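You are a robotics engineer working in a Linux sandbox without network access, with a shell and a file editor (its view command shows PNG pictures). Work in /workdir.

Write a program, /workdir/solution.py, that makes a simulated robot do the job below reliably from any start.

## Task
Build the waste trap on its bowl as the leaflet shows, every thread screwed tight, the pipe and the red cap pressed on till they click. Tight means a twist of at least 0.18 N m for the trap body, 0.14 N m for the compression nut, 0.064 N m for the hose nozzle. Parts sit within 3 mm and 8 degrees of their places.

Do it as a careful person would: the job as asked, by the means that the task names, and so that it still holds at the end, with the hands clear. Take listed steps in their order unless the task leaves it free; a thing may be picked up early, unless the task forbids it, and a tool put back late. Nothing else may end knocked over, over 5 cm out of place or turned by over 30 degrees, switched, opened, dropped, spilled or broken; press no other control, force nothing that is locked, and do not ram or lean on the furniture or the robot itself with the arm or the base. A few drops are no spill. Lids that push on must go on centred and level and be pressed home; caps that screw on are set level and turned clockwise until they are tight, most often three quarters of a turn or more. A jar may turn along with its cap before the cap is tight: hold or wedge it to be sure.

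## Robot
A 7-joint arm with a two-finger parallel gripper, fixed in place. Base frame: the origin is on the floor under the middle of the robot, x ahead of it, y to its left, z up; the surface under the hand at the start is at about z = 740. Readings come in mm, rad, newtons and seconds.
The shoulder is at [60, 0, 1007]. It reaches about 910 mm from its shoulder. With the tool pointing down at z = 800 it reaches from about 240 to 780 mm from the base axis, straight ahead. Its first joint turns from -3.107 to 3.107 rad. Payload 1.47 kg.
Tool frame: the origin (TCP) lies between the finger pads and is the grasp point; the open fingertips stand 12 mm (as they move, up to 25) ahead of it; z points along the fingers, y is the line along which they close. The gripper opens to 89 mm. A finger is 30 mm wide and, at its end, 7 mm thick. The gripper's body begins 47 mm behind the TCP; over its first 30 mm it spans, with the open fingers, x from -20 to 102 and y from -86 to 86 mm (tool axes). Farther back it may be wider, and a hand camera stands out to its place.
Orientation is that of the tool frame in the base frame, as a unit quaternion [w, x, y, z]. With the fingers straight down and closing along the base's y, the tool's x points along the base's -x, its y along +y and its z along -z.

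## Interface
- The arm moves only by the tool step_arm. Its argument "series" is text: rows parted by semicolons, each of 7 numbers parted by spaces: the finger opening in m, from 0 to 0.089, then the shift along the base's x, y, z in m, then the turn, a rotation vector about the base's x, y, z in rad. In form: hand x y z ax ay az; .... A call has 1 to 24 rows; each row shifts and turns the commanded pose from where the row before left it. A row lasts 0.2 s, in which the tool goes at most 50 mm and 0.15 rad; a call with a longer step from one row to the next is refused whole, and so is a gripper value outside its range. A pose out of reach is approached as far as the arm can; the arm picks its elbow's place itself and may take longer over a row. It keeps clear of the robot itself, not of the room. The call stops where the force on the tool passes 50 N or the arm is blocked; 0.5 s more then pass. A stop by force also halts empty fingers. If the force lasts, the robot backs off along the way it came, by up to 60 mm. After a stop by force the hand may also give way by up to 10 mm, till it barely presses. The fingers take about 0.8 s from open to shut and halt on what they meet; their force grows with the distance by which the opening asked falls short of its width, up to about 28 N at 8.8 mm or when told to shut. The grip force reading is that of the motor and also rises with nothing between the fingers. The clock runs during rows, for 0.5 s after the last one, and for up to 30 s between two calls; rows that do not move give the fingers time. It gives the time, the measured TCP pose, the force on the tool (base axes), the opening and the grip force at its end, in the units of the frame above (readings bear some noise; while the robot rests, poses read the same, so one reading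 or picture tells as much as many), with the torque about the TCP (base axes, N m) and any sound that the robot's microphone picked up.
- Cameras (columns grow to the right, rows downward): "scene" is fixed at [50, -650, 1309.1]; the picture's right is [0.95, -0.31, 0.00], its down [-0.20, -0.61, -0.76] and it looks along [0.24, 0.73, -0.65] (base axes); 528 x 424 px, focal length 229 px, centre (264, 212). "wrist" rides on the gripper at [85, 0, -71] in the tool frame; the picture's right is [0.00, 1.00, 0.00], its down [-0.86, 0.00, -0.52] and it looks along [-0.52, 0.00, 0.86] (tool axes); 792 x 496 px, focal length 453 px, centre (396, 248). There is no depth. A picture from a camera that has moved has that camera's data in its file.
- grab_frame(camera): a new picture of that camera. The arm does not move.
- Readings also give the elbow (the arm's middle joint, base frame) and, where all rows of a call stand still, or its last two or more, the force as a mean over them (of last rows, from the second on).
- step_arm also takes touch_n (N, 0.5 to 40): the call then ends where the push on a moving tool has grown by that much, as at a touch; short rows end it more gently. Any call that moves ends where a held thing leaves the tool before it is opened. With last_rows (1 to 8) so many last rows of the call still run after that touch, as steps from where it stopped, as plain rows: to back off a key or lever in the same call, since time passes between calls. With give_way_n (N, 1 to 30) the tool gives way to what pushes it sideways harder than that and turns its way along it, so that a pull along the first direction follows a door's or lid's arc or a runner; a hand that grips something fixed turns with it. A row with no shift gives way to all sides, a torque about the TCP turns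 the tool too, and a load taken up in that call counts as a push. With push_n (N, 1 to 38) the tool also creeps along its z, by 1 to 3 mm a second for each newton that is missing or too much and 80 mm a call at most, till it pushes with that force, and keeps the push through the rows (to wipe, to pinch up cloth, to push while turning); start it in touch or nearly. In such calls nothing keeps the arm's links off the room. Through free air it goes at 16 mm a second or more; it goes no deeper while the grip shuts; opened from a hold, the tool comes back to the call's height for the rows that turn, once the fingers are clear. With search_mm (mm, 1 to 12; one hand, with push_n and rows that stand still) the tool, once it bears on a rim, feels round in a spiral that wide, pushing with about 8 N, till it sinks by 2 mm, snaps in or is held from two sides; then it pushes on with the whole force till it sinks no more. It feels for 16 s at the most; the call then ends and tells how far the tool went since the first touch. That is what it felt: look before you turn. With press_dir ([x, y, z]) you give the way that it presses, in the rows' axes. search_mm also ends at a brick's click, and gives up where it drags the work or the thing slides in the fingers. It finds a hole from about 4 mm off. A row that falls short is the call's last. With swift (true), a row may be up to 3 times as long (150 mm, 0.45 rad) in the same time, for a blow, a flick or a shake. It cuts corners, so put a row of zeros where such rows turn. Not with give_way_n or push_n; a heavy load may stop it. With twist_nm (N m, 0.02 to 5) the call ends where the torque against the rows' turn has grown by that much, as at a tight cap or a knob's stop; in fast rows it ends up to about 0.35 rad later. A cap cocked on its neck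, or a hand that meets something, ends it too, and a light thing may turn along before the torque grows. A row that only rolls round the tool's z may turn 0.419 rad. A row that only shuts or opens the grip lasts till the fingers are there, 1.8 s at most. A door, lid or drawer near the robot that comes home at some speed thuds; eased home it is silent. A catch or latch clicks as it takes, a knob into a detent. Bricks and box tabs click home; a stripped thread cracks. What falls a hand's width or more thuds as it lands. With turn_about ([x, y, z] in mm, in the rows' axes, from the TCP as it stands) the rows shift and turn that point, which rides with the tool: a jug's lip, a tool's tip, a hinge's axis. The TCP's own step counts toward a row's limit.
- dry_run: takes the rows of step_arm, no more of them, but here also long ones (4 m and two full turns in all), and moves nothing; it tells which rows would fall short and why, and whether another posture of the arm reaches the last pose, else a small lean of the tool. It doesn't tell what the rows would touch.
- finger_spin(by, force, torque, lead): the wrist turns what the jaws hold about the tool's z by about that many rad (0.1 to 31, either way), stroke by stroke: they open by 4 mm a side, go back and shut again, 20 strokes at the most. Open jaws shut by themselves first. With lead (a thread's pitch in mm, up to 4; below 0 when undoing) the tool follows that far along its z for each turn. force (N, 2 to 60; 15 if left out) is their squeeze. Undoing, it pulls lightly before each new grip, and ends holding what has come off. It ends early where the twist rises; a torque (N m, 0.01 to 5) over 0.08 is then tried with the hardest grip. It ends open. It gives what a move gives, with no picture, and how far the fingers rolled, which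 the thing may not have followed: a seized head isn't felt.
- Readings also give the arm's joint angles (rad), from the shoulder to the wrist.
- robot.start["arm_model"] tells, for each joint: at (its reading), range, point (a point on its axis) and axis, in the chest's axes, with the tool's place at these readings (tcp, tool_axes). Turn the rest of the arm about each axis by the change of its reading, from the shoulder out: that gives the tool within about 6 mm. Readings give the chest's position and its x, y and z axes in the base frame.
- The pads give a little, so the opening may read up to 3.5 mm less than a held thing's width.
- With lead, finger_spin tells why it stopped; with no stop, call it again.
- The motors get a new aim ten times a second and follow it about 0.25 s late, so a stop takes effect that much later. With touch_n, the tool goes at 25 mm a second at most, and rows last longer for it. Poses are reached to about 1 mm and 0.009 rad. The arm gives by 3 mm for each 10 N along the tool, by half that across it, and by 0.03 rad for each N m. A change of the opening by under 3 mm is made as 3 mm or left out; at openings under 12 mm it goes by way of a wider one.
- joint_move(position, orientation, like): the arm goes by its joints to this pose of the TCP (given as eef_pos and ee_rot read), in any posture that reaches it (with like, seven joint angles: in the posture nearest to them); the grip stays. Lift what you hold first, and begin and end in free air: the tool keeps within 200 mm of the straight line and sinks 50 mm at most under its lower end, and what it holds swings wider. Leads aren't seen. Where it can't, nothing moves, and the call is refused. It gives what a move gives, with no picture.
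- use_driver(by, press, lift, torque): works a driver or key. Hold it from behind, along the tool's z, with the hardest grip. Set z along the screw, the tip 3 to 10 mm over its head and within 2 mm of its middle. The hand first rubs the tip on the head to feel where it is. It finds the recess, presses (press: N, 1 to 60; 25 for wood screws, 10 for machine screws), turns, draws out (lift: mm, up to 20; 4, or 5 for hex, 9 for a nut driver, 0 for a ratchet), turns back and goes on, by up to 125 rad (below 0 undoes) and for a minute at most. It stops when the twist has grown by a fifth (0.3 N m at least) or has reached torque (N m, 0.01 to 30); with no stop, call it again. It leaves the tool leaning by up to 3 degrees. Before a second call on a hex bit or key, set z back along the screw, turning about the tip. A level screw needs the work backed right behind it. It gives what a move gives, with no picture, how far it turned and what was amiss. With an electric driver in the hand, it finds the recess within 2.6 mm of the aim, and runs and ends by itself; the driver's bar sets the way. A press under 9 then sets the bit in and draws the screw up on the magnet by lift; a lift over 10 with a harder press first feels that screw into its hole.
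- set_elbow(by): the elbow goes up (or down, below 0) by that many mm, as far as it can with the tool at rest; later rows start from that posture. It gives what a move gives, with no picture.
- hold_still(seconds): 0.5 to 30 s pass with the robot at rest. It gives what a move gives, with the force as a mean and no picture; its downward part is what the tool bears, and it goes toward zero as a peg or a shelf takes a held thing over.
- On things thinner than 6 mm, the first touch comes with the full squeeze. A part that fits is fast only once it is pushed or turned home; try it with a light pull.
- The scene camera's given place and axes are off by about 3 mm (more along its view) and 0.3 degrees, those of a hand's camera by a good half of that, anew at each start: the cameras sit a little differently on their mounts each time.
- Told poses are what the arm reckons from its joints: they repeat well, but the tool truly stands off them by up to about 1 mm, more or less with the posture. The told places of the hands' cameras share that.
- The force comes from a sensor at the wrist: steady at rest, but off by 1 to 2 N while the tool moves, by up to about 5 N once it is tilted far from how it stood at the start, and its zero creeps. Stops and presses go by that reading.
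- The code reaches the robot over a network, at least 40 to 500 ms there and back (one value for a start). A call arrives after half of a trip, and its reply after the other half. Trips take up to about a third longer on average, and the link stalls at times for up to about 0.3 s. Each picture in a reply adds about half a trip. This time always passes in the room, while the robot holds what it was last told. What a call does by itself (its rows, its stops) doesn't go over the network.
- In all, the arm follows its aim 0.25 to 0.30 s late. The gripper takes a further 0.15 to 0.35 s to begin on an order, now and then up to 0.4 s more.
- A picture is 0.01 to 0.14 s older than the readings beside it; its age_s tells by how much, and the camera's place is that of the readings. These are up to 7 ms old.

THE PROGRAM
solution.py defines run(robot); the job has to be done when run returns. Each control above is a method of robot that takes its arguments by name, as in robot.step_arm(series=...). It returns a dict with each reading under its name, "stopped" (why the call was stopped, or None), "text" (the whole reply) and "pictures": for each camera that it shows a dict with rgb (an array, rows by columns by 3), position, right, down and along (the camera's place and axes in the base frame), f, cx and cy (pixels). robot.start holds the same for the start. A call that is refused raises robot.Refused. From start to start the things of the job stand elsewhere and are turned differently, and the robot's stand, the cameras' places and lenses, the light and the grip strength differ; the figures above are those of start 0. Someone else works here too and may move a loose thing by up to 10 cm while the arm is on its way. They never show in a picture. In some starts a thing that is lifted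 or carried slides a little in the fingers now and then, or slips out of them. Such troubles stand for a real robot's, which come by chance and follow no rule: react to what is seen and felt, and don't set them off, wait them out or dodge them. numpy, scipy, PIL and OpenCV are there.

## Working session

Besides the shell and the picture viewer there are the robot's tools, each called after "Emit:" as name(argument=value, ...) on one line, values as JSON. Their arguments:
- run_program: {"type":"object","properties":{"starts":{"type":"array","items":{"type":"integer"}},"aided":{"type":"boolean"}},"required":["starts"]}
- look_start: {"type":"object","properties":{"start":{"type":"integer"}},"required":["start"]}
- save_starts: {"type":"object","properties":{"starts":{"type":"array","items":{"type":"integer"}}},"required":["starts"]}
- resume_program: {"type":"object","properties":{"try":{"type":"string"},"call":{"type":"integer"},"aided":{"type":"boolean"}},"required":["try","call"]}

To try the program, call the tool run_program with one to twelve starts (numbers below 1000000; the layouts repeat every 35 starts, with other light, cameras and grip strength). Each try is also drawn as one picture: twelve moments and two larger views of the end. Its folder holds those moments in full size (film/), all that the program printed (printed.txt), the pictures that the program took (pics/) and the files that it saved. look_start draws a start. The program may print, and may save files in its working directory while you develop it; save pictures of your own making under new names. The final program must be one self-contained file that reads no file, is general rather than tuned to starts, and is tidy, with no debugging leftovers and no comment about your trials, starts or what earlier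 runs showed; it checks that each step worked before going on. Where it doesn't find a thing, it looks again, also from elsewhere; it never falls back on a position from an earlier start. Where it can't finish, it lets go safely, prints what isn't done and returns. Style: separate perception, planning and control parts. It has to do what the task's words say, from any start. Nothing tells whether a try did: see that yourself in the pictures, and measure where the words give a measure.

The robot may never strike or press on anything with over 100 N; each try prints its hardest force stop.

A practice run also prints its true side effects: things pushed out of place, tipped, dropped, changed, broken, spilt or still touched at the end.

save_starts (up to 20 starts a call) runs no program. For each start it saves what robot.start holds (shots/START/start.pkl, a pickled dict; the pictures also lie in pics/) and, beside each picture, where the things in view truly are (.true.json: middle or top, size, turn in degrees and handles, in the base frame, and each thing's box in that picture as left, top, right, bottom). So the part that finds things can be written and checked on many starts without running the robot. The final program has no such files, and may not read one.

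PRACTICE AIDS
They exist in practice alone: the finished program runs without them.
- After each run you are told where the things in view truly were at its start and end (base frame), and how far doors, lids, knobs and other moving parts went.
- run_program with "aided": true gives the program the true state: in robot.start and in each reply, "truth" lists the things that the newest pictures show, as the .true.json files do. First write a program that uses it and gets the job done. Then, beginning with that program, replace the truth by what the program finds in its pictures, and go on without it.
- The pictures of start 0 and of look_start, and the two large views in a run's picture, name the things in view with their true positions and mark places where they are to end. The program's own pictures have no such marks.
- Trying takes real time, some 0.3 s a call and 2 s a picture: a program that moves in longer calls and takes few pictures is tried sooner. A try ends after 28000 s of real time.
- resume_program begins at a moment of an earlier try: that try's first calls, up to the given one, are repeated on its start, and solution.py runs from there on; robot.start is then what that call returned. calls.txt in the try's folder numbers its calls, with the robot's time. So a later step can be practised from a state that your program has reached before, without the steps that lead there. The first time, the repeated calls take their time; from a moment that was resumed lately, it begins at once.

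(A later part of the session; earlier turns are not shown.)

```bash
cd /workdir && cat dev/src/26_parts* dev/src/28_world*
```

```text
class Evidence:
    """Where a picture speaks for (+1) or against (-1) a part being there, and where it can't tell (0)."""

    def __init__(self, picture, part, covers, outline=None):
        self.picture, self.part = picture, part
        pixels = np.stack(np.meshgrid(*(np.arange(1.5, n, 4) for n in picture.size)), -1)
        eye, ends = picture.camera.p, picture.on_level(pixels, TABLE).reshape(-1, 3)
        blind = np.zeros(len(ends), bool) if outline is None else inside_by(outline, ends) < 4
        for shape, pose in covers:
            near = np.linalg.norm(np.cross(pose.apply(shape.middle) - eye, unit(ends - eye)), axis=1) < shape.radius + 2
            blind[near] |= shape.hides(pose.local(ends[near]), pose.local(eye))
        blind = cv2.dilate(blind.reshape(pixels.shape[:2]).astype(np.uint8), np.ones((3, 3), np.uint8))
        known = picture.free & (cv2.resize(blind, tuple(picture.size), interpolation=cv2.INTER_NEAREST) == 0)
        murky = (picture.tones.max(-1) < np.log(50)) | (picture.paints == Paint.BROWN) & (part.paint == Paint.RED)
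        self.signs = (np.where(picture.painted(part.paint), 1, np.where(murky, 0, -1)) * known).astype(np.float32)

    def field(self):
        """Distance from the painted patches (pixels, below 0 inside), its gradient, and the signs."""
        painted = cv2.medianBlur((self.signs > 0).astype(np.uint8), 3 if self.part.ring else 5)
        outside, inside = (np.minimum(cv2.distanceTransform(mask, cv2.DIST_L2, 5), 1e3) for mask in (1 - painted, painted))
        distance = cv2.GaussianBlur(outside - inside, (0, 0), 1.0)
        return np.dstack([distance, *np.gradient(distance)[::-1], np.abs(self.signs)])

    def outline_equations(self, pose, reach):
        """Rows, misses and weights that draw the part's outline onto the border of the paint."""
        picture = self.picture
        points = pose.apply(self.part.shape.outline(pose.local(picture.camera.p), 2 * edge_spacing(picture, pose)))
        points = points[picture.shows(picture.project(points))]
        if not len(points):
            return np.zeros((0, 6)), np.zeros(0), np.zeros(0)
        pixels = picture.project(points)
        found = picture.sample(self.field, pixels[None])[0]
        distance, normals = found[:, 0], unit(found[:, 1:3])
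        known = picture.sample(self.field, (pixels - (distance[:, None] - 2) * normals)[None])[0, :, 3]
        pull, reach = edge_gradients(picture, points, normals), reach * self.scale(pose.p)
        return np.hstack([pull, np.cross(points - pose.p, pull)]), -distance, known * found[:, 3] / (reach ** 2 + distance ** 2)

    def scale(self, point):
        """Pixels to the mm at a point."""
        return self.picture.f / max(self.picture.camera.local(point)[2], 30)

    def patch(self, pixel, cell, cells):
        """The signs round a pixel, averaged on a square grid of so many cells."""
        side = int(round(cell * cells))
        move = np.array([[1, 0, (side - 1) / 2 - pixel[0]], [0, 1, (side - 1) / 2 - pixel[1]]])
        return cv2.resize(cv2.warpAffine(self.signs, move, (side, side)), (cells, cells), interpolation=cv2.INTER_AREA)

    def stencils(self, poses, pixel, fineness):
        """For each pose, weights on a grid round a pixel: positive on the part, negative next to it."""
        shape = self.part.shape
        spacing, cells = shape.radius / fineness, int(2.7 * fineness) + 6
        cell = spacing * self.scale(poses.apply([shape.middle])[:, 0].mean(0))
        pixels = self.picture.project(poses.apply(shape.cloud(0.8 * spacing)))
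        at = np.clip(((pixels - pixel) / cell + cells / 2).astype(int), 0, cells - 1)
        masks = np.zeros((len(poses), cells, cells), np.uint8)
        masks[np.arange(len(poses))[:, None], at[..., 1], at[..., 0]] = 1
        rim = np.ones((2 * (fineness // 7) + 1,) * 2, np.uint8)
        around = np.array([cv2.dilate(mask, rim) for mask in masks]) - masks
        inner, outer = (m / np.maximum(m.sum((1, 2), keepdims=True), 1) for m in (masks, around))
        return ((inner - outer) / 2).astype(np.float32), cell

    def agreement(self, pose):
        """How well the part's outline at this pose agrees (-1 to 1), and the share of it that could be judged."""
        pixel = self.picture.project(pose.apply(self.part.shape.middle))
        if np.any(np.abs(pixel - self.picture.centre) > self.picture.size):
            return 0.0, 0.0
        (stencil,), cell = self.stencils(Pose.stack([pose]), pixel, 40)
        patch = self.patch(pixel, cell, len(stencil))
        judged = np.sum(np.abs(stencil * patch))
        return np.sum(stencil * patch) / max(judged, 1e-6), judged

    def blobs(self):
        """Patches of the part's paint that are large enough: their middles and their reach, in pixels."""
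        shape, mask = self.part.shape, (self.signs > 0).astype(np.uint8)
        scale = self.picture.f / (self.picture.camera.p[2] - TABLE)
        width = np.ones((int(3.5 * scale) + 1,) * 2, np.uint8)
        mask = cv2.morphologyEx(mask, cv2.MORPH_CLOSE if self.part.ring else cv2.MORPH_OPEN, width)
        boxes = cv2.connectedComponentsWithStats(mask)[2][1:]
        least = (shape.radius * scale) ** 2 * (0.25 if self.part.ring else 0.5)
        return [(np.array([x + w / 2, y + h / 2]) - 0.5, max(w, h) / 2) for x, y, w, h, area in boxes if area > least]

    def guesses(self, pixel, reach):
        """Poses on the table whose outline fits best at a blob, the best first."""
        shape, turns = self.part.shape, rest_turns(self.part)
        points = shape.cloud(6) - shape.middle
        lift = -np.min(turns[:, 2] @ points.T, 1)
        found = []
        for floor in floors(self.part) if self.part.ring else [TABLE + SLAB / 2]:
            for first in range(0, len(turns), 200):
                R, heights = turns[first:first + 200], floor + lift[first:first + 200, None]
                poses = Pose(self.picture.on_level(pixel, heights) - R @ shape.middle, R)
                stencils, cell = self.stencils(poses, pixel, 14)
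                slack = int(np.clip(reach / cell - 6, 6, 60))
                patch = self.patch(pixel, cell, stencils.shape[1] + 2 * slack)
                for k, stencil in enumerate(stencils):
                    _, score, _, at = cv2.minMaxLoc(cv2.matchTemplate(patch, stencil, cv2.TM_CCORR))
                    found.append((score, R[k], heights[k], pixel + (np.array(at) - slack) * cell))
        found.sort(key=lambda item: -item[0])
        kept = []
        for score, R, height, middle in found[:400]:
            columns = [0, 2] if self.part.keyed else [2]
            if score > 0.25 and all(np.abs(R - other.R)[:, columns].max() > 0.4 for other in kept):
                kept.append(Pose(self.picture.on_level(middle, height) - R @ shape.middle, R))
        return kept[:12]


@functools.lru_cache(maxsize=None)
def rest_turns(part):
    """Rotations that cover all the ways in which a part may lie."""
    axes = []
    for tilt in deg(np.arange(0, 46 if part.ring else 181, 15)):
        count = max(1, int(round(2 * np.pi * np.sin(tilt) / deg(15))))
        axes.extend(np.sin(tilt) * heading(2 * np.pi * np.arange(count) / count) + np.cos(tilt) * UP)
    rolls = yawed(deg(np.arange(0, 360, 18 if part.keyed else 360)))
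    return np.concatenate([swing(UP, axis) @ rolls for axis in axes])


@dataclass
class Sighting:
    pose: Pose
    outline: float      # agreement of the outline with the paint
    sharpness: float    # share of the edges that were found
    merit: float        # for choosing among sightings of one part

    @property
    def good(self):
        return self.outline > 0.5 and self.sharpness > 0.25


ROUGH = doubt((15, 15, 10), (0.3, 0.3, 0.3))
CLOSE = doubt((2, 2, 2), (0.06, 0.06, 0.06))
SEATED = doubt((1.5, 1.5, 1), (0.01, 0.01, 0.06))
LEVEL = doubt((4, 4, 0.4), (1e-4, 1e-4, 0.1))


def floors(part):
    """The heights at which a part may stand: table, board, and for a ring its peg."""
    return TABLE + np.array([0, SLAB, PEG] if part.ring else [0, SLAB])


def draw_in(guess, evidences, firmness):
    """Moves a rough guess till its outline lies on the border of the paint."""
    pose = guess
    for reach in (6, 5, 4, 3, 2, 1.5, 1, 1):
        found = [evidence.outline_equations(pose, reach) for evidence in evidences]
        pose = fit_step(pose, guess, firmness, *(np.concatenate(column) for column in zip(*found)))
    return pose


def edge_support(shape, pose, pictures, covers):
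    """How many of a shape's edges the pictures bear out, less those they don't, in lengths of its girth."""
    weights = np.concatenate([edge_equations(picture, shape, pose, 1.5, covers)[2] for picture in pictures])
    return np.sum(weights - 0.3) / sum(2 * np.pi * shape.radius / edge_spacing(picture, pose) for picture in pictures)


def appraise(part, guess, evidences, covers, firmness, reaches=(4, 3, 2, 1.5)):
    """Fits a part's edges from a close guess, and tells how well the pictures bear the result out."""
    pictures = [evidence.picture for evidence in evidences]
    pose, sharpness = refine(part.shape, guess, pictures, firmness, reaches, covers)
    agreement, judged = np.array([evidence.agreement(pose) for evidence in evidences]).T
    outline = np.sum(agreement * judged) / max(judged.sum(), 0.45 * len(evidences))
    return Sighting(pose, outline, sharpness, outline + 0.4 * edge_support(part.shape, pose, pictures, covers))


def paint_share(part, pose, pictures, covers):
    """The share of a part's surface in view that has its paint."""
    shape, votes = part.shape, []
    for picture in pictures:
        eye = pose.local(picture.camera.p)
        points = shape.cloud(max(2, round(shape.radius / 12)))
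        points = points + 0.3 * unit(eye - points)
        points = pose.apply(points[~shape.hides(points, eye)])
        for other, at in covers:
            points = points[~other.hides(at.local(points), at.local(picture.camera.p))]
        pixels = picture.project(points)
        u, v = np.round(pixels[picture.shows(pixels)]).astype(int).T
        votes.extend(picture.painted(part.paint)[v, u])
    return np.sum(votes) / (len(votes) + 10)


def sight_mounted(part, guess, pictures, tower):
    """Fits a part that is on the trap, where its outline doesn't stand out from a plain ground."""
    pose, sharpness = refine(part.shape, guess, pictures, doubt((2, 2, 2), (0.1, 0.1, 0.15)), (9, 6, 4, 3, 2, 1.5), tower)
    share = paint_share(part, pose, pictures, tower)
    return Sighting(pose, share, sharpness, share + 0.4 * edge_support(part.shape, pose, pictures, tower))


def alike(part, a, b, within):
    columns = [0, 2] if part.keyed else [2]
    return np.abs(a.R - b.R)[:, columns].max() < within and np.linalg.norm(a.p - b.p) < 40 * within


def sightings_from(part, guesses, evidences, covers, world):
    """Works rough guesses out. One that stands nearly on end is also tried squarely on each floor."""
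    shape, drawn = part.shape, []
    for guess in guesses:
        pose = draw_in(guess, evidences, ROUGH)
        if not any(alike(part, pose, other, 0.08) for other in drawn):
            drawn.append(pose)
    found = [appraise(part, pose, evidences, covers, CLOSE) for pose in drawn]
    best = max(found, key=lambda sighting: sighting.outline, default=None)
    if best is not None and abs(best.pose.axis[2]) > 0.75 and part is not INLET:
        centre, points = best.pose.apply(shape.middle), best.pose.apply(shape.cloud(6))
        propped = world.from_slab_edges(points).min() < 3 or clearance(points, world.obstacles(part)) < 3
        for floor, axis in itertools.product(floors(part), (UP,) if part.ring else (UP, -UP)):
            R = swing(best.pose.axis, axis) @ best.pose.R
            guess = Pose([*centre[:2], floor + shape.height / 2] - R @ shape.middle, R)
            found.append(appraise(part, draw_in(guess, evidences, LEVEL), evidences, covers, LEVEL))
            found[-1].merit += 0.05 if propped else 0.2
    for sighting in found:
        gap = world.gap(part, sighting.pose)
        sighting.merit -= 0.03 * max(abs(gap) - 2, 0) * (gap < 0 or not part.ring)
    return [sighting for sighting in found if sighting.good and -8 < world.gap(part, sighting.pose) < 25]


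def search(part, pictures, world):
    """Looks for a loose part all over some pictures. Gives the best sighting, or None."""
    covers, last = world.covers(part), world.loose.get(part)
    evidences = [Evidence(picture, part, covers, world.outline) for picture in pictures]
    blobs = [(evidence, *blob) for evidence in evidences for blob in evidence.blobs()]

    def cut(evidence, pixel, reach):
        """How badly the frame, the fingers and other things cut into the view of a blob."""
        seen = np.abs(evidence.patch(pixel, max(reach, 8) / 3, 8)).mean()
        return 1 - seen + 0.1 * np.linalg.norm(pixel - evidence.picture.centre) / evidence.picture.f

    done, sightings = [], []
    for evidence, pixel, reach in sorted(blobs, key=lambda blob: cut(*blob)):
        place = evidence.picture.on_level(pixel, TABLE + 25)
        if any(flat_distance(place, other) < part.shape.radius + 10 for other in done):
            continue
        done.append(place)
        views = sorted((e for e in evidences if e.picture.shows(e.picture.project(place))),
                       key=lambda e: cut(e, e.picture.project(place), reach))[:3] or [evidence]
        near = [(shape, pose) for shape, pose in covers if flat_distance(pose.p, place) < shape.radius + 120]
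        known = [last] if last is not None and flat_distance(last.p, place) < 1.5 * part.shape.radius + 15 else []
        sightings += sightings_from(part, known + evidence.guesses(pixel, reach), views, near, world)
    return max(sightings, key=lambda sighting: sighting.merit, default=None)


def read_hold(part, hold, tool, picture):
    """How a part truly sits in the fingers. Flat pads let it slide and turn between them, but no more."""
    shape, last, sideways = part.shape, tool @ hold, tool.R[:, 1]
    along = last.axis if abs(sideways @ last.axis) < 0.7 else tool.axis
    axes = np.column_stack([unit(np.cross(sideways, along)), unit(sideways - along * (sideways @ along)), along])
    firmness = doubt((2, 1.5, 1.5), (0.1, 0.1, 0.1), axes) if part.wall else doubt((2.5, 0.25, 2), (0.005, 0.06, 0.1), axes)
    pads = tool.p + 18 * tool.axis

    def merit(fit):
        pose, sharpness = fit
        moved = np.linalg.norm(pose.apply(shape.middle) - last.apply(shape.middle)) + 20 * angle_between(pose.axis, last.axis)
        return sharpness + 0.5 * paint_share(part, pose, [picture], [(fingers(round(picture.opening)), tool)]) - 0.004 * moved

    def best_of(guesses):
        return max((refine(shape, guess, [picture], firmness, (10, 7, 5, 3, 2, 1.5)) for guess in guesses), key=merit)

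    near = best_of(last.shifted(axes @ [x, 0, z]) for x, z in ((0, 0), (-3.5, 0), (3.5, 0), (0, -3.5), (0, 3.5)))
    slides = [last.turned(turn(angle * sideways), pads).shifted(tool.R @ [x, 0, z])
              for angle in deg([-24, -12, 0, 12, 24]) for x in (-8, -4, 0, 4, 8) for z in (-4, 0, 4, 8)]
    slides += [last.turned(turn(angle * tool.R[:, 0]), pads) for angle in deg([-24, -16, -8, 8, 16, 24]) if part.wall]
    far = best_of(sorted(slides, key=lambda guess: -refine(shape, guess, [picture], firmness, (5,))[1])[:4])
    return tool.inverse() @ (far if merit(far) > merit(near) + 0.05 else near)[0]


class World:
    """What is known to be on the table."""

    def __init__(self):
        self.lens = Lens()
        self.outline = None     # corners of the table top
        self.boards = []        # pairs of shape and pose: the boards and their pegs
        self.leaflet = []       # likewise
        self.stand = None
        self.built = {}         # parts on the trap, with their poses in the stand's frame
        self.loose = {}         # other parts, with their poses
        self.left = {}          # parts that have left the hand and not been seen since, with their poses at that time

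    def tower(self):
        return [(BOWL, self.stand), (LUG, self.stand)] + [(part.shape, self.stand @ pose) for part, pose in self.built.items()]

    def slabs(self):
        """The flat things on which parts may stand."""
        return [thing for thing in self.boards if thing[0] is BOARD] + [(PLATE, self.stand)]

    def overhangs(self, points):
        """How far points lie outside each slab, seen from above."""
        return np.array([np.max(np.abs(pose.local(points))[..., :2] - shape.pieces[0].half[:2], -1) for shape, pose in self.slabs()])

    def floor(self, points):
        return TABLE + SLAB * (self.overhangs(points).min(0) < 0)

    def from_slab_edges(self, points):
        return np.abs(self.overhangs(points)).min(0)

    def gap(self, part, pose):
        """How far a part is over the table and the slabs."""
        points = pose.apply(part.shape.cloud(6))
        return min(clearance(points, self.slabs()), points[:, 2].min() - TABLE)

    def covers(self, but=None):
        """The things that may hide a part, or be taken for one."""
        return self.leaflet + self.tower() + [(part.shape, pose) for part, pose in self.loose.items() if part is not but]

    def obstacles(self, but=None):
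        return self.covers(but) + [thing for thing in self.boards if thing[0] is not BOARD]

    def top(self):
        """A height that nothing but the leaflet stands over, not even a part that has been lost from sight."""
        tops = [pose.apply(shape.cloud(8))[:, 2].max() for shape, pose in self.covers()[len(self.leaflet):]]
        return max(*tops, TABLE + SLAB + 2 * PIPE.radius)

    def whole(self):
        """The stand and the trap so far as one shape."""
        return joined((STAND, Pose()), *((part.shape, pose) for part, pose in self.built.items() if not part.ring))

    def host(self):
        """The upper end of the trap so far as one shape, and the pose of its frame in the stand's."""
        rigid = [part for part in self.built if not part.ring]
        if not rigid:
            return STAND, Pose()
        base = [part for part in rigid if part.keyed][-1]
        frame = self.built[base]
        return joined(*((part.shape, frame.inverse() @ self.built[part]) for part in rigid[rigid.index(base):])), frame

    def home(self, part):
        """Where a part belongs, in the stand's frame. What goes on the pipe goes by the pipe as it truly stands."""
        if INLET in self.built and part is not INLET:
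            return self.built[INLET] @ INLET.seat.inverse() @ part.seat
        return part.seat

    def seat(self, part):
        return self.stand @ self.home(part)

    def entered(self, part, pose):
        """Whether a part sits far enough on the trap to be screwed or pressed home from there."""
        seat = self.seat(part)
        highest = 0.6 * part.mouth if part.clicks else part.mouth + 2
        return flat_distance(pose.p, seat.p) < 3.5 and pose.p[2] - seat.p[2] < highest and pose.tilt < deg(25 if part.ring else 9)

    def branches(self):
        return [pose.apply(piece.cloud(8)) for part, pose in self.built.items() for piece in part.shape.pieces[1:]]

    def read_layout(self, pictures, opening):
        """Finds the table, the boards, the stand and the leaflet in a survey, and sets the camera right by them."""
        self.lens.balance(pictures)
        centre = np.mean([picture.camera.p for picture in pictures], 0)
        raised, ground = (Ground(pictures, height, centre, 900) for height in (TABLE + SLAB, TABLE))
        boards, stand = find_boards(pictures, raised), find_stand(pictures, raised, self.branches())
        if stand is None:
            return False
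        self.boards, self.stand = boards, stand
        *slabs, (_, self.stand) = calibrate(self.lens, pictures, self.slabs(), opening)
        self.boards = [(shape, Pose([*slabs[k // 2][1].p[:2], TABLE], pose.R)) for k, (shape, pose) in enumerate(boards)]
        self.stand.p[2] = TABLE
        self.outline = find_table(ground, self.slabs())
        leaflet = find_leaflet(pictures, ground, self.outline)
        self.leaflet = self.leaflet if leaflet is None else [(LEAFLET, leaflet)]
        return True

    def read_parts(self, pictures, parts):
        """Finds loose parts afresh, the large ones first so that no small one is seen in them."""
        for part in parts:
            self.loose.pop(part, None)
        for part in sorted(parts, key=lambda part: (part.ring, -part.shape.radius)):
            sighting = search(part, pictures, self)
            if sighting:
                self.loose[part] = sighting.pose

    def read_stand(self, pictures):
        """Finds the stand anew in pictures taken round its last place."""
        stand = find_stand(pictures, Ground(pictures, TABLE + SLAB, self.stand.p, 300), self.branches())
        if stand is None:
            return False
        stand, sharpness = refine(self.whole(), stand, pictures, doubt((3, 3, 1), (1e-4, 1e-4, 0.03)), (6, 4, 3, 2, 1.5))
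        if sharpness > 0.25:
            self.stand = stand
        return sharpness > 0.25

    def track_stand(self, pictures, covers):
        """Follows the stand through a small shift, going by the top of the trap in the end. False if it isn't there."""
        if self.stand_has_moved(pictures):
            return False
        firmness = doubt((3, 3, 0.5), (1e-4, 1e-4, 0.03))
        stand, sharpness = refine(self.whole(), self.stand, pictures, firmness, (10, 7, 5, 3, 2), covers)
        if sharpness < 0.2:
            return False
        shape, frame = self.host()
        top = refine(shape, stand @ frame, pictures, doubt((0.7, 0.7, 0.3), (1e-4, 1e-4, 1e-3)), (3, 2, 1.5), covers)[0]
        self.stand = top @ frame.inverse()
        return True

    def recheck(self, part, picture):
        """A loose part's pose as mended by one close picture, or None if it doesn't show there."""
        covers, pose = self.covers(part), self.loose[part]
        firmness = doubt((1.5, 1.5, 0.4), (1e-4, 1e-4, 0.03)) if pose.tilt % np.pi < 1e-2 else doubt((1.5, 1.5, 1), (0.02,) * 3)
        evidence = Evidence(picture, part, covers, self.outline)
        pose, sharpness = refine(part.shape, pose, [picture], firmness, (8, 6, 4, 3, 2, 1.5), covers)
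        agreement, judged = evidence.agreement(pose)
        if judged > 0.25 and agreement < 0.35:
            return None
        self.loose[part] = pose if sharpness > 0.2 else self.loose[part]
        return self.loose[part]

    def read_on_trap(self, part, yaw, pictures):
        """The best sighting of a part on top of the trap, be it home or not, or None. A keyed one is likely at a yaw."""
        seat, tower = Pose(self.seat(part).p, yawed(yaw)), self.tower()
        shifts = [part.mouth * share * UP for share in np.linspace(0, 1, int(part.mouth / 8) + 2)]
        shifts += [(part.mouth + 2) * UP + 6 * out for out in heading(deg([0, 90, 180, 270]))]
        found = [sight_mounted(part, seat.shifted(shift), pictures, tower) for shift in shifts]
        found[0].merit += 0.03
        best = max(found, key=lambda sighting: sighting.merit)
        if part.keyed:
            found = [sight_mounted(part, best.pose @ Pose(R=yawed(a)), pictures, tower) for a in deg(np.arange(0, 360, 20))]
            best = max(found, key=lambda sighting: sighting.merit)
        return best if best.merit > (0.7 if part.paint == Paint.GREY else 0.45) else None

    def read_yaws(self, pictures):
        """Mends the yaws of the keyed parts on the trap."""
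        for part, pose in self.built.items():
            if part.keyed:
                covers = [thing for thing in self.tower() if thing[0] is not part.shape]
                fit = refine(part.shape, self.stand @ pose, pictures, doubt((0.3,) * 3, (1e-4, 1e-4, 0.05)), (8, 6, 4, 3, 2), covers)[0]
                self.built[part] = Pose(pose.p, yawed(fit.yaw - self.stand.yaw))

    def stand_has_moved(self, pictures):
        """Whether the pictures show table where the stand's plate should be."""
        points, bare = self.stand.apply(Block((-64, 64), (-64, 64), (SLAB, SLAB + 0.1)).cloud(8)), []
        for picture in pictures:
            pixels = picture.project(points)
            u, v = np.round(pixels[picture.shows(pixels)]).astype(int).T
            bare.extend(picture.paints[v, u] == Paint.CLOTH)
        return np.sum(bare) > 8 + 0.02 * len(bare)

    def moved_parts(self, pictures, but):
        """The loose parts that the pictures should show in their places, but don't."""
        moved = []
        for part, pose in self.loose.items():
            if part is not but:
                verdicts = [Evidence(picture, part, self.covers(part), self.outline).agreement(pose) for picture in pictures]
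                agreements = [agreement for agreement, judged in verdicts if judged > 0.5]
                if agreements and max(agreements) < 0.3:
                    moved.append(part)
        return moved
```

```bash
cd /workdir && cat dev/src/30_chain* && sed -n 1,260p dev/src/40_plan.py
```

```text
# ======================================================================================
# Planning
# ======================================================================================

class Chain:
    """The arm's kinematics, for many postures at once."""

    JOINT_MARGIN = 0.07
    EASE = np.array([0, 0, 1.0, 0, 0.5, 0, 0])      # joints that are best kept near zero

    def __init__(self, start):
        model = start['arm_model']
        chest = Pose(start['chest position'], np.array(start['chest axes']).T)
        self.at = np.array(model['at'])
        self.low, self.high = np.array(model['range']).T
        self.points = chest.apply(model['point'])
        self.axes = unit(np.array(model['axis']) @ chest.R.T)
        tool_axes = Rotation.from_matrix(np.array(model['tool_axes']).T).as_matrix()
        self.tool = chest @ Pose(model['tcp'], tool_axes)
        self.shoulder = self.points[1]

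    def forward(self, q):
        """The tool's poses, and a point and the direction of each joint's axis."""
        q = np.atleast_2d(q)
        R, t = np.tile(np.eye(3), (len(q), 1, 1)), np.zeros((len(q), 3))
        points, axes = np.empty((len(q), 7, 3)), np.empty((len(q), 7, 3))
        for i, (point, axis) in enumerate(zip(self.points, self.axes)):
            points[:, i], axes[:, i] = R @ point + t, R @ axis
            cross = np.cross(np.eye(3), axis)
            angle = (q[:, i] - self.at[i])[:, None, None]
            R = R @ (np.eye(3) + np.sin(angle) * cross + (1 - np.cos(angle)) * (cross @ cross))
            t = points[:, i] - R @ point
        return Pose(t, R) @ self.tool, points, axes

    def seed(self, goals):
        """Elbow-up postures that face the goals, with the last joint rolled to suit."""
        q = np.tile([0, 0.4, 0, 1.7, 0, 1.0, 0], (len(goals), 1))
        q[:, 0] = bearing(goals.p - 200 * goals.axis - self.shoulder)
        have = self.forward(q)[0].R
        relative = np.swapaxes(have, 1, 2) @ goals.R
        q[:, 6] = np.arctan2(relative[:, 1, 0] - relative[:, 0, 1], relative[:, 0, 0] + relative[:, 1, 1])
        return q

    def solve(self, goals, q=None, rounds=30):
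        """Postures for a batch of tool poses, and which of them are truly reached.

        Without q the easiest posture is sought; with q, the one that follows on from it.
        """
        free = q is None
        q = self.seed(goals) if free else np.array(np.broadcast_to(q, (len(goals), 7)))
        for k in range(rounds + 1):
            tool, points, axes = self.forward(q)
            miss = np.hstack([(goals.p - tool.p) / 300, turn_vector(goals.R @ np.swapaxes(tool.R, 1, 2))])
            if k == rounds:
                break
            J = np.concatenate([np.cross(axes, tool.p[:, None] - points) / 300, axes], 2).swapaxes(1, 2)
            ease = -0.3 * self.EASE * q if free and k < rounds - 6 else np.zeros_like(q)
            wanted = miss - np.einsum('nij,nj->ni', J, ease)
            gram = J @ J.swapaxes(1, 2) + 0.002 * np.eye(6)
            step = ease + np.einsum('nij,ni->nj', J, np.linalg.solve(gram, wanted[..., None])[..., 0])
            q = q + step * np.minimum(1, 0.4 / np.maximum(np.abs(step).max(1, keepdims=True), 1e-9))
            q[:, :6] = np.clip(q[:, :6], self.low[:6], self.high[:6])
        if free:
            q[:, 6] = wrap(q[:, 6])
        inside = np.all((q > self.low + self.JOINT_MARGIN) & (q < self.high - self.JOINT_MARGIN), 1)
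        return q, inside & (np.abs(miss).max(1) < 0.002) & (self.stretch(points) < 0.99)

    def yielding(self, q):
        """The way in which the TCP yields to an upward force, for each mm that it rises."""
        tool, points, axes = self.forward(q)
        J = np.cross(axes[0], tool.p - points[0])
        return J.T @ J[:, 2] / (J[:, 2] @ J[:, 2])

    @staticmethod
    def stretch(points):
        """How far the wrist is from the shoulder, as a share of the most."""
        upper = np.linalg.norm(points[:, 3] - points[:, 1], axis=1)
        fore = np.linalg.norm(points[:, 4] - points[:, 3], axis=1)
        return np.linalg.norm(points[:, 4] - points[:, 1], axis=1) / (upper + fore)


@dataclass
class Grasp:
    part: Part
    hold: Pose          # the part in the tool frame
    width: float        # the opening at which the pads meet it
    opening: float      # the opening to come and go with

    def tool(self, pose):
        return pose @ self.hold.inverse()


@dataclass
class Transfer:
    grasp: Grasp
    rest: Pose = None   # where the part is set down on the table; None if it goes onto the trap


def lowest_corner(R, offsets, width):
    """The height of the fingers' lowest corner over the point that they hold, which lies at offsets from their tips."""
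    return -offsets @ R[2] - 15 * abs(R[2, 0]) - (width / 2 + 11) * abs(R[2, 1])


def between_pads(offsets, points, margin):
    """How many of some points lie between the pads, for each offset of their origin from the fingertips."""
    x, _, z = np.moveaxis(offsets[:, None] + points, -1, 0)
    return np.sum((np.abs(x) < 15 + margin) & (z < margin) & (z > -34), 1)


def pinches(part, pose, outward, tilts=None):
    """Ways to grip a rigid part across its axis: tool poses, widths and costs.

    With tilts, the part is to be set down on the table at one of them; without, it is to go onto the trap.
    """
    across = np.cross(UP, pose.axis if abs(pose.axis[2]) < 0.99 else outward)
    across = unit(across - pose.axis * (across @ pose.axis))
    frames = np.column_stack([np.cross(across, pose.axis), across, pose.axis]) @ yawed(deg(np.arange(0, 360, 15)))
    drums, floor = part.shape.pieces[0].drums, pose.apply(part.shape.cloud(6))[:, 2].min()
    widest, slants = drums[:, 0].max(), deg(np.arange(-70, 71, 10) if tilts or part.aslant else [0])
    drums = drums[drums[:, 2] - drums[:, 1] > 9] if tilts else drums[drums[:, 0] == part.grip[0]]
    offsets = np.array(list(itertools.product(np.arange(-12, 12.1, 1.5), [0], -np.arange(1.5, 25, 1.5))))
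    found = []
    for (radius, low, high), tilt, slant in itertools.product(drums, tilts or [0], slants):
        held, lying, count = pitched(slant - tilt) @ DOWN, abs(np.sin(tilt)) > 0.5, (high - low) // 25 + 1
        wider = np.array([[side * np.sqrt(r ** 2 - radius ** 2), 0, z] for r, a, b in part.shape.pieces[0].drums if r > radius + 0.3
                          for side in (-1, 0, 1) for z in np.linspace(a, b, 6)]).reshape(-1, 3)
        turns = frames @ held
        turns = turns[(turns[:, 2, 2] < -0.3) & (np.abs(turns[:, 2, 1]) < 0.55)]
        turns = turns[np.abs(turns[:, :, 1] @ pose.R[:, 0]) > 0.9] if part.keyed and lying else turns
        for site in low + (high - low) * (np.arange(count) + 0.5) / count:
            contact = between_pads(offsets, np.outer(np.arange(low + 0.5, high) - site, held[2]), -0.7)
            free = between_pads(offsets, (wider - site * UP) @ held, 1.5) == 0
            costs = np.where(free & (contact >= 6), 0.06 * np.maximum(14 - contact, 0), np.inf) + slant ** 2 * (1 if tilts else 2)
            costs += 0.01 * np.abs(offsets[:, 0]) + 0.004 * np.abs(offsets[:, 2] + 9) + 0.004 * abs(site - part.shape.height / 2)
            if tilts:
                under = widest if lying else part.shape.height - site if tilt else site
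                drop = np.maximum(-under - lowest_corner(pitched(slant) @ DOWN, offsets, 0), 0)
                costs += np.where(drop < MOST_DROP, 0.05 * drop, np.inf) + 0.01 * (widest - radius)
            centre = pose.p + site * pose.axis
            for R in turns:
                clear = centre[2] + lowest_corner(R, offsets, 2 * radius) > floor + 1.4
                left = np.where(clear, costs + angle_between(R[:, 2], -UP) ** 2, np.inf)
                for _ in range(5):
                    if np.isfinite(left.min()):
                        offset = offsets[left.argmin()]
                        found.append((centre - R @ (offset + fingertip(2 * radius) * UP), R, 2 * radius, left.min()))
                        left[np.linalg.norm(offsets - offset, axis=1) < 4] = np.inf
    p, R, widths, costs = map(np.array, zip(*found)) if found else np.zeros((4, 0))
    return Pose(p, R), widths, costs


def end_pinches(part, pose):
    """Ways to grip a lying part by its two ends."""
    width, along = part.shape.height, unit(pose.axis * [1, 1, 0])
    frame = np.column_stack([np.cross(along, UP), along, UP])
    slants, flips, depths = (a.ravel() for a in np.meshgrid(deg(np.arange(-60, 61, 10)), (0, np.pi), (-4, 4)))
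    turns = frame @ pitched(slants) @ DOWN @ yawed(flips)
    tools = Pose(pose.p + pose.axis * width / 2 - turns[:, :, 2] * (fingertip(width) - depths)[:, None], turns)
    return tools, np.full(len(tools), width), slants ** 2 - 0.03 * depths


def all_round(pose, tools):
    """Tool poses given in a ring's frame, repeated at every turn about its axis."""
    return Pose.stack([pose @ Pose(R=yawed(yaw)) @ tool for tool in tools for yaw in deg(np.arange(0, 360, 15))])


def ring_grips(part, pose):
    """Ways to take a ring: a rigid one across its rim, a soft one by its wall with one finger inside it."""
    if part.grip:
        width = 2 * part.grip[0]
        tools = all_round(pose, [Pose((part.grip[1] + fingertip(width)) * UP, DOWN)])
    else:
        inner, outer = part.wall
        chord = np.sqrt(inner ** 2 - 15 ** 2)       # where the inner pad's corners meet the wall
        width, R = outer - chord, turn(-part.lean * on_peg(pose) * X) @ DOWN
        tip = np.array([0, chord + 0.4, BOSS * on_peg(pose) + 0.6]) - R @ [0, 0.85 - width / 2, fingertip(width)]
        tools = all_round(pose, [Pose(tip, R), Pose(tip, R @ yawed(np.pi))])
    return tools, np.full(len(tools), width), np.zeros(len(tools))


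def on_peg(pose):
    return abs(pose.p[2] - TABLE - PEG) < 2.5 and pose.tilt < deg(8)


def resting_turn(grasp, tilts):
    """The rotation of a held part, but for its yaw, that has its axis at one of some tilts and the hand most upright."""
    hold = grasp.hold
    R = pitched(min(wrap(np.array(tilts) + np.arctan2(hold.axis[0], -hold.axis[2])), key=abs)) @ DOWN @ hold.R
    return swing(R[:, 2], UP) @ R if grasp.part.ring else R


class Relief:
    """The heights of things on a grid over the table, each widened by two cells."""

    CELL, COUNT = 9.0, 280

    def __init__(self, things):
        heights = np.full((self.COUNT, self.COUNT), TABLE)
        for shape, pose in things:
            points = pose.apply(shape.cloud(6))
            np.maximum.at(heights, self.cells(points), points[:, 2])
        self.heights = ndimage.maximum_filter(heights, 5)

    def cells(self, points):
        return tuple(np.moveaxis(np.clip(points[..., :2] / self.CELL + self.COUNT / 2, 0, self.COUNT - 1).astype(int), -1, 0))

    def under(self, points):
        return self.heights[self.cells(points)]


MOST_DROP = 4.0         # how far over the table a part may be let go when the fingers reach lower than it
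WALL_SQUEEZE = 5.5      # how much narrower than a ring's wall the fingers are told to shut
WALL_SLACK = 5.5        # how much wider than a ring's wall the fingers come
SLACKS = (14, 4), (8, 1)    # how much wider than a rigid part they come, and the room they need then
STANDOFF = 50.0         # how far from a grasp the hand stops to look
HOVER = 22.0            # how far over the trap a part waits while both are measured
HEADROOM = 20.0         # how far over other things a part is carried
LEAD_IN = deg(3)        # how far short of its mark the trap body is set; tightening the nut takes it the rest of the way


class Planner:
    """Chooses views, routes, grasps and resting places that the arm can reach without touching anything."""

    def __init__(self, chain, world):
        self.chain, self.world = chain, world
        self.failed = []        # tool poses from which a grip went wrong

    def outward(self, point):
        return heading(bearing(point - self.chain.shoulder))

    # ---- reach and clearance

    def reach(self, tools, then=()):
        """Postures for tool poses and what each costs; infinite where they, or the poses that follow, fail."""
        q, reached = self.chain.solve(tools)
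        points = self.chain.forward(q)[1]
        room = self.arm_room(q)
        for later in then:
            later_q, later_reached = self.chain.solve(later, q, rounds=12)
            reached, room = reached & later_reached, np.minimum(room, self.arm_room(later_q))
        for failed in self.failed:
            reached &= (np.linalg.norm(tools.p - failed.p, axis=1) > 70) | (np.einsum('nij,ij->n', tools.R, failed.R) < 2.85)
        strain = 0.02 * q[:, 6] ** 2 + 0.1 * q[:, 4] ** 2 + 0.5 * np.maximum(0.3 - np.abs(q[:, 5]), 0)
        strain += 5 * np.maximum(self.chain.stretch(points) - 0.95, 0) + 0.01 * np.maximum(25 - room, 0)
        return q, np.where(reached & (np.abs(q[:, 6]) < 2.75) & (room > 0), strain, np.inf)

    def arm_room(self, q):
        """The room round the forearm and the wrist, whose housing stands out along the sixth axis."""
        _, joints, axes = self.chain.forward(q)
        shares = np.linspace(0, 1, 6)[:, None]
        lines = [(joints[:, 3], joints[:, 4]), (joints[:, 4], joints[:, 6]), (joints[:, 4] - 40 * axes[:, 5], joints[:, 4] + 40 * axes[:, 5])]
        points = np.concatenate([a[:, None] * (1 - shares) + b[:, None] * shares for a, b in lines], 1)
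        return np.minimum(clearance(points, self.world.obstacles(), 120.0) - 78, points[..., 2].min(1) - TABLE - 68)

    def hand_room(self, tools, opening, but=None, extra=()):
        """The room round the hand: to the table and the slabs under it, and to all else."""
        world, things = self.world, self.world.obstacles(but) + list(extra)
        digits, palm = tools.apply(fingers(round(opening)).cloud(6)), tools.apply(PALM.cloud(14))
        below = [np.minimum(clearance(points, world.slabs(), 15.0), points[..., 2].min(1) - TABLE) for points in (digits, palm)]
        return np.minimum(below[0], below[1] - 8), np.minimum(clearance(digits, things, 25.0), clearance(palm, things, 30.0) - 5)

    # ---- routes

    @staticmethod
    def bulk(opening, grasp):
        """Points all over the hand and what it holds, in the tool frame."""
        load = [grasp.hold.apply(grasp.part.shape.cloud(8))] if grasp else []
        return np.vstack([fingers(round(opening)).cloud(10), PALM.cloud(20), *load])

    def raised(self, q, height, opening, grasp, back=0.0):
        """A posture over the given one with everything above a height, drawn in as far as reach demands."""
        tool = self.chain.forward(q)[0][0].backed(back)
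        rise = max(height - tool.apply(self.bulk(opening, grasp))[:, 2].min(), 0)
        if rise + back < 3:
            return q
        options = tool.shifted(rise * UP - np.outer([0, 30, -40, 60, -80, 100, 150], self.outward(tool.p)))
        postures, reached = self.chain.solve(options, q)
        return postures[reached.argmax()] if reached.any() else None

    def legs(self, start, goal):
        """Postures that split a joint move till the tool neither sags nor strays far from the straight line."""
        points = self.chain.forward(np.linspace(start, goal, 9))[0].p
        sag = points[[0, -1], 2].min() - points[:, 2].min()
        if sag < 25 and np.linalg.norm(points - np.linspace(points[0], points[-1], 9), axis=1).max() < 120:
            return [goal]
        return self.legs(start, (start + goal) / 2) + self.legs((start + goal) / 2, goal)

    def route(self, start, goal, opening, grasp):
        """Postures that lead from one posture to another over everything on the table, or None."""
        def routes():
            if flat_distance(*self.chain.forward([start, goal])[0].p) < 45:
                yield [goal]
            for extra, back in itertools.product((0, 60, 120, 200, 280), (0, 80)):
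                vias = [self.raised(q, self.world.top() + 30 + extra, opening, grasp, back) for q in (start, goal)]
                if all(via is not None for via in vias):
                    yield [via for via, q in zip(vias, (start, goal)) if via is not q] + [goal]

        for route in routes():
            ends = list(zip([start] + route, route))
            postures = np.concatenate([np.linspace(a, b, 4 + int(np.abs(b - a).max() / 0.06)) for a, b in ends])
            path = self.chain.forward(postures)[0]
            room = np.minimum(*self.hand_room(path, opening))
            if grasp:
                load = (path @ grasp.hold).apply(grasp.part.shape.cloud(8))
                room = np.minimum(room, clearance(load, self.world.obstacles() + self.world.slabs()))
            arm_room = self.arm_room(postures)
            if room.min() > min(6, room[0] - 2, room[-1] - 2) and arm_room.min() > min(-10, arm_room[0] - 5):
                return [posture for a, b in ends for posture in self.legs(a, b)]
        return None

    def low_way(self, start, start_q, goal, goal_q, grasp):
        """Tool poses that carry a part low over everything, well inside the table's edges and past the pipe's bore, or None."""
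        world, part = self.world, grasp.part
        count = 3 + int(max(flat_distance(start.p, goal.p) / 20, np.abs(goal_q - start_q).max() / 0.08))
        seeds, steps = np.linspace(start_q, goal_q, count), np.arange(count)
        turns = np.concatenate([[start.R], self.chain.forward(seeds[1:-1])[0].R, [goal.R]])
        middle, shares = grasp.hold.apply(part.shape.middle), steps[:, None] / (count - 1)
        a, b = start.apply(middle), goal.apply(middle)
        relief, bulk = Relief(world.obstacles(part) + world.slabs()), self.bulk(grasp.width, grasp)
        best, least = None, np.inf
        for bow in (0, 0.6, -0.6, 1.4, -1.4):
            track = a + shares * (b - a) + bow * shares * (1 - shares) * np.cross(UP, b - a)
            points = Pose(track - turns @ middle, turns).apply(bulk)
            needs = track[:, 2] + np.max(relief.under(points) + HEADROOM - points[..., 2], 1)
            needs[[0, -1]] = np.maximum(needs[[0, -1]], (a[2], b[2]))
            track[:, 2] = np.max(needs - 35 * np.maximum(np.abs(steps[:, None] - steps) - 1, 0), 1)
            tools = Pose(track - turns @ middle, turns)
            risks = (track[:, 2] - TABLE + 20) * (1 + 4 * np.exp(-np.maximum(inside_by(world.outline, track), -100) / 80))
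            risks += 3000 * (part in (SPOUT, PLUG)) * (flat_distance(track, world.stand.p) < 45)
            risk = risks[1:] @ np.linalg.norm(np.diff(track, axis=0), axis=1)
            if risk < least:
                q, reached = self.chain.solve(tools, seeds, rounds=15)
                if reached[1:].all() and self.arm_room(q[1:]).min() > -10:
                    best, least = [*tools, goal], risk
        return best

    # ---- views

    @staticmethod
```

```bash
cd /workdir && sed -n 261,460p dev/src/40_plan.py
```

```text
    def camera_poses(target, rays, ups, distance):
        """Tool poses from which the camera sees the target along rays, a little over the picture's middle."""
        right = unit(np.cross(rays, ups))
        axes = np.stack([right, np.cross(rays, right), rays], -1) @ turn(deg(-6) * X)
        return Pose(target - distance * rays, axes) @ CAMERA.inverse()

    def sweep(self, again):
        """Views of the whole table: outward on the way there, inward on the way back."""
        views = []
        for angles, radius, slant, distance in ((range(-45, 106, 25), 690, 19, 560), (range(90, -31, -40), 390, -12, 470)):
            for out in heading(deg(np.array(angles) + 12 * again)):
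                target = self.chain.shoulder * [1, 1, 0] + (radius + 40 * again) * out + TABLE * UP
                ray = np.sin(deg(slant)) * out - np.cos(deg(slant)) * UP
                views.append(self.camera_poses(target, ray, out, distance))
        return Pose.stack(views)

    def views(self, target, distance, but=None, avoid=()):
        """Two postures from which a point shows from well apart; they keep off the rays to avoid, if they can."""
        world, out = self.world, self.outward(target)
        rays = np.array([np.sin(slant) * heading(bearing(out) + angle) - np.cos(slant) * UP
                         for slant in deg([12, 24, 36]) for angle in deg(np.arange(0, 360, 30))])
        rays = np.tile(rays, (3, 1))
        ups = np.repeat(heading(bearing(out) + deg([0, 70, -70])), len(rays) // 3, 0)
        tools = self.camera_poses(target, rays, ups, distance)
        q, cost = self.reach(tools)
        cost += np.where(self.hand_room(tools, 89)[1] > 15, 0, np.inf) + 0.3 * angle_between(tools.axis, -UP) ** 2
        eyes, around = target - distance * rays, target + 30 * heading(deg([0, 90, 180, 270]))
        for point in (target, *around):
            for shape, pose in world.covers(but):
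                beyond = point + (point - eyes) * (point[2] - TABLE - 4) / (eyes[:, 2:] - point[2])
                if flat_distance(pose.p, target) > 5:
                    cost += 0.15 * shape.hides(pose.local(beyond), pose.local(eyes))
        for ray in avoid:
            cost += 0.5 * (angle_between(rays, ray) < deg(14))
        pairs = cost[:, None] + cost + 2 * np.maximum(deg(42) - angle_between(rays[:, None], rays), 0)
        best = np.unravel_index(pairs.argmin(), pairs.shape)
        return [(tools[k], q[k]) for k in best] if np.isfinite(pairs.min()) else []

    # ---- grasps

    def sound_grasps(self, part, pose, tools, widths, slack, margin):
        """For each tool pose, what gripping the part there costs; infinite if it can't be done."""
        cost = self.reach(tools.backed(STANDOFF), (tools, tools.shifted(40 * UP)))[1]
        for width in np.unique(widths):
            for opening, back, own in ((width, 0, -0.3), (width + slack, 0, 1.5), (width + slack, 18, 1.5),
                                       (width + slack, STANDOFF, 4)):
                some = np.flatnonzero((widths == width) & np.isfinite(cost))
                if not len(some):
                    break
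                at = tools[some].backed(back)
                points = at.apply(np.vstack([fingers(round(opening + 1)).cloud(6), PALM.cloud(14)]))
                if part.ring and on_peg(pose):
                    good = clearance(points, self.world.covers(part), 10.0) > margin
                elif part.ring:
                    below, beside = self.hand_room(at, opening, part)
                    good = (below > -1) & (beside > 0)
                    cost[some] += 0.05 * (np.maximum(8 - beside, 0) + np.maximum(4 - below, 0))
                else:
                    good = clearance(points, [(part.shape, pose)], 5.0) > own
                    below, beside = self.hand_room(at[good], opening, part)
                    good[good] = (below > 1.2) & (beside > margin)
                cost[some[~good]] = np.inf
        return cost

    def grasps(self, part, pose, tools, widths, costs):
        """Yields sound grasps out of those given, the cheap ones and those with more room first."""
        order = np.argsort(costs)
        for slack, margin in [(WALL_SLACK, 1.5)] if part.wall else SLACKS:
            seen = set()
            for first in range(0, len(order), 100):
                some = np.array([k for k in order[first:first + 100] if tools.R[k].round(2).tobytes() not in seen])
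                if not len(some):
                    continue
                total = costs[some] + self.sound_grasps(part, pose, tools[some], widths[some], slack, margin)
                for k in some[np.argsort(total)][:np.isfinite(total).sum()]:
                    if tools.R[k].round(2).tobytes() not in seen:
                        seen.add(tools.R[k].round(2).tobytes())
                        yield Grasp(part, tools[k].inverse() @ pose, widths[k], widths[k] + slack)

    def over_seat(self, grasp):
        """The best pose in which to set a held part on the trap, at its seat's height, or None.

        The pipe may go in at another yaw, since it can be turned afterwards.
        """
        part, seat = grasp.part, self.world.seat(grasp.part)
        yaws = np.array([LEAD_IN]) if part is TRAP else deg(np.arange(-180, 180, 15))
        poses = seat @ Pose(np.zeros((len(yaws), 3)), yawed(yaws))
        tools = grasp.tool(poses)
        cost = self.reach(tools.shifted((part.mouth + HOVER) * UP), [tools])[1]
        room = self.hand_room(tools.shifted((part.mouth + 7 if part.ring else 3 * part.clicks) * UP), grasp.opening, part)[1]
        cost += np.where(room > (-10 if part.wall else 0.5), 0.03 * np.maximum(10 - room, 0), np.inf)
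        cost += (0.2 * (yaws != 0) + 0.05 * np.abs(yaws)) * part.keyed
        return poses[cost.argmin()] if np.isfinite(cost.min()) else None

    def from_above(self, part, opening, pose, height, roll=0.0):
        """The best tool pose straight over a part on the trap, with the fingertips at a height over its foot, or None.

        It leaves room to turn the part clockwise by a roll.
        """
        tools = Pose(np.tile(pose.p + (height + fingertip(opening)) * UP, (24, 1)), yawed(deg(np.arange(0, 360, 15))) @ DOWN)
        own = [(Shape(*part.shape.pieces[1:]), pose)] if part.keyed else []
        room = np.minimum(self.hand_room(tools, opening, part, own)[1], 12)
        q, cost = self.reach(tools.backed(STANDOFF), [tools])
        cost += 0.05 * (room.max() - room) + np.where(np.abs(q[:, 6] + roll) < 2.75, 0, np.inf)
        for share in (1 / 3, 2 / 3, 1):
            cost += 0.1 * (12 - clearance(Pose(tools.p, yawed(-share * roll) @ tools.R).apply(PALM.cloud(14)), self.world.leaflet, 12.0))
        return tools[cost.argmin()] if np.isfinite(cost.min()) else None

    def above_floor(self, grasp, pose):
        """A part's pose, raised as far as the fingers need to stay off the table."""
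        below = self.hand_room(Pose.stack([grasp.tool(pose)]), grasp.opening, grasp.part)[0][0]
        return pose if grasp.part.ring else pose.shifted(max(1.2 - below, 0) * UP)

    def free_roll(self, tool, q, grasp, limit):
        """The range of the last joint over which the hand can turn without touching anything."""
        rolls = np.linspace(-limit, limit, 59)
        tools = Pose(np.tile(tool.p - grasp.part.thread * UP, (len(rolls), 1)), yawed(q[6] - rolls) @ tool.R)
        palms = tools.apply(PALM.cloud(14))
        barred = rolls[clearance(palms, self.world.obstacles(grasp.part)) < 12]
        return max([-limit, *barred[barred < q[6]] + 0.1]), min([limit, *barred[barred > q[6]] - 0.1])

    def spots(self, part, origin):
        """Level places within easy reach; first those that are roomy, far from the table's edges and near an origin."""
        world = self.world
        radii, angles = (a.ravel() for a in np.meshgrid(np.arange(380, 641, 20), deg(np.arange(-70, 131, 2))))
        points = self.chain.shoulder * [1, 1, 0] + radii[:, None] * heading(angles)
        points[:, 2] = world.floor(points)
        level = np.minimum(inside_by(world.outline, points) - 25, world.from_slab_edges(points))
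        room = clearance(points[:, None] + np.outer([10, 40, 80], UP), world.obstacles(part), 200.0)
        need = np.minimum(part.shape.radius + 15, 45)
        merit = np.minimum(room, 120) + np.minimum(level, part.shape.radius + 30) - 0.25 * np.abs(radii - 510)
        merit += 0.3 * (np.minimum(inside_by(world.outline, points), 180) + np.minimum(flat_distance(points, world.stand.p), 230))
        merit -= 0.06 * (flat_distance(points, world.stand.p) + flat_distance(points, origin))
        merit = np.where((level > need - 10) & (room > need), merit, -np.inf)
        found = []
        while np.isfinite(merit.max()) and len(found) < 12:
            found.append(points[merit.argmax()])
            merit[flat_distance(points, found[-1]) < 40] = -np.inf
        return np.array(found).reshape(-1, 3)

    def resting_place(self, grasp, R, spots):
        """The best pose in which to set a held part down, at some yaw of a rotation, or None."""
        world, shape = self.world, grasp.part.shape
        R = yawed(deg(np.arange(0, 360, 20))) @ R
        ranks, R = np.repeat(np.arange(len(spots)), len(R)), np.tile(R, (len(spots), 1, 1))
        poses = Pose(spots[ranks] - (R @ shape.middle) * [1, 1, 0] - np.min(R[:, 2] @ shape.cloud(8).T, 1)[:, None] * UP, R)
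        points = poses.apply(shape.cloud(8))
        feet = points[:, points[0, :, 2] < points[0, :, 2].min() + SLAB + 1] if len(points) else points
        good = np.all((world.floor(feet) == spots[ranks, 2:]) & (world.from_slab_edges(feet) > 4), 1)
        good &= clearance(points, world.obstacles(grasp.part), 10.0) > 8
        if not good.any():
            return None
        poses, tools = poses[good], grasp.tool(poses[good])
        cost = self.reach(tools.shifted(30 * UP), (tools, tools.backed(STANDOFF)))[1]
        cost += 0.03 * ranks[good] + 0.6 * np.sum(poses.axis * self.outward(poses.p), 1)
        for k in np.argsort(cost)[:np.isfinite(cost).sum()]:
            below, beside = self.hand_room(tools[[k]], grasp.opening, grasp.part)
            if beside > 8 and (below > -MOST_DROP - 1 or grasp.part.ring):
                return poses[k]
        return None

    def approachable(self, grasp, pose, start):
        """Whether a route leads from a posture to the standoff of a grasp."""
        q = self.chain.solve(Pose.stack([grasp.tool(pose).backed(STANDOFF)]))[0][0]
        return self.route(start, q, 89, None) is not None or self.route(start, q, grasp.opening, None) is not None

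    def transfer(self, part, pose, start):
        """What to do next with a loose part: onto the trap if that can be done, else a step toward it. None if neither."""
        ways = ring_grips(part, pose) if part.ring else pinches(part, pose, self.outward(pose.p))
        for grasp in itertools.islice(self.grasps(part, pose, *ways), 40):
            if self.over_seat(grasp) is not None and self.approachable(grasp, pose, start):
                return Transfer(grasp)
        spots = self.spots(part, pose.p)
        for grasp, R in self.restagings(part, pose):
            rest = self.resting_place(grasp, R, spots)
            if rest is not None and self.approachable(grasp, pose, start):
                return Transfer(grasp, rest)
        return None

    def restagings(self, part, pose):
        """Yields grasps and the rotations to set a part down in: upright if possible, else lying, else as it is."""
        if part.ring:
            return
        for tilts, allowed in (([0], part is not INLET), ([np.pi / 2, -np.pi / 2], True), ([np.pi], pose.axis[2] < -0.9)):
            grasps = self.grasps(part, pose, *pinches(part, pose, self.outward(pose.p), tilts)) if allowed else ()
            yield from ((grasp, resting_turn(grasp, tilts)) for grasp in itertools.islice(grasps, 30))
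        if abs(pose.axis[2]) < 0.3 and part.shape.height < 75:
            yield from ((grasp, pose.R) for grasp in self.grasps(part, pose, *end_pinches(part, pose)))
```

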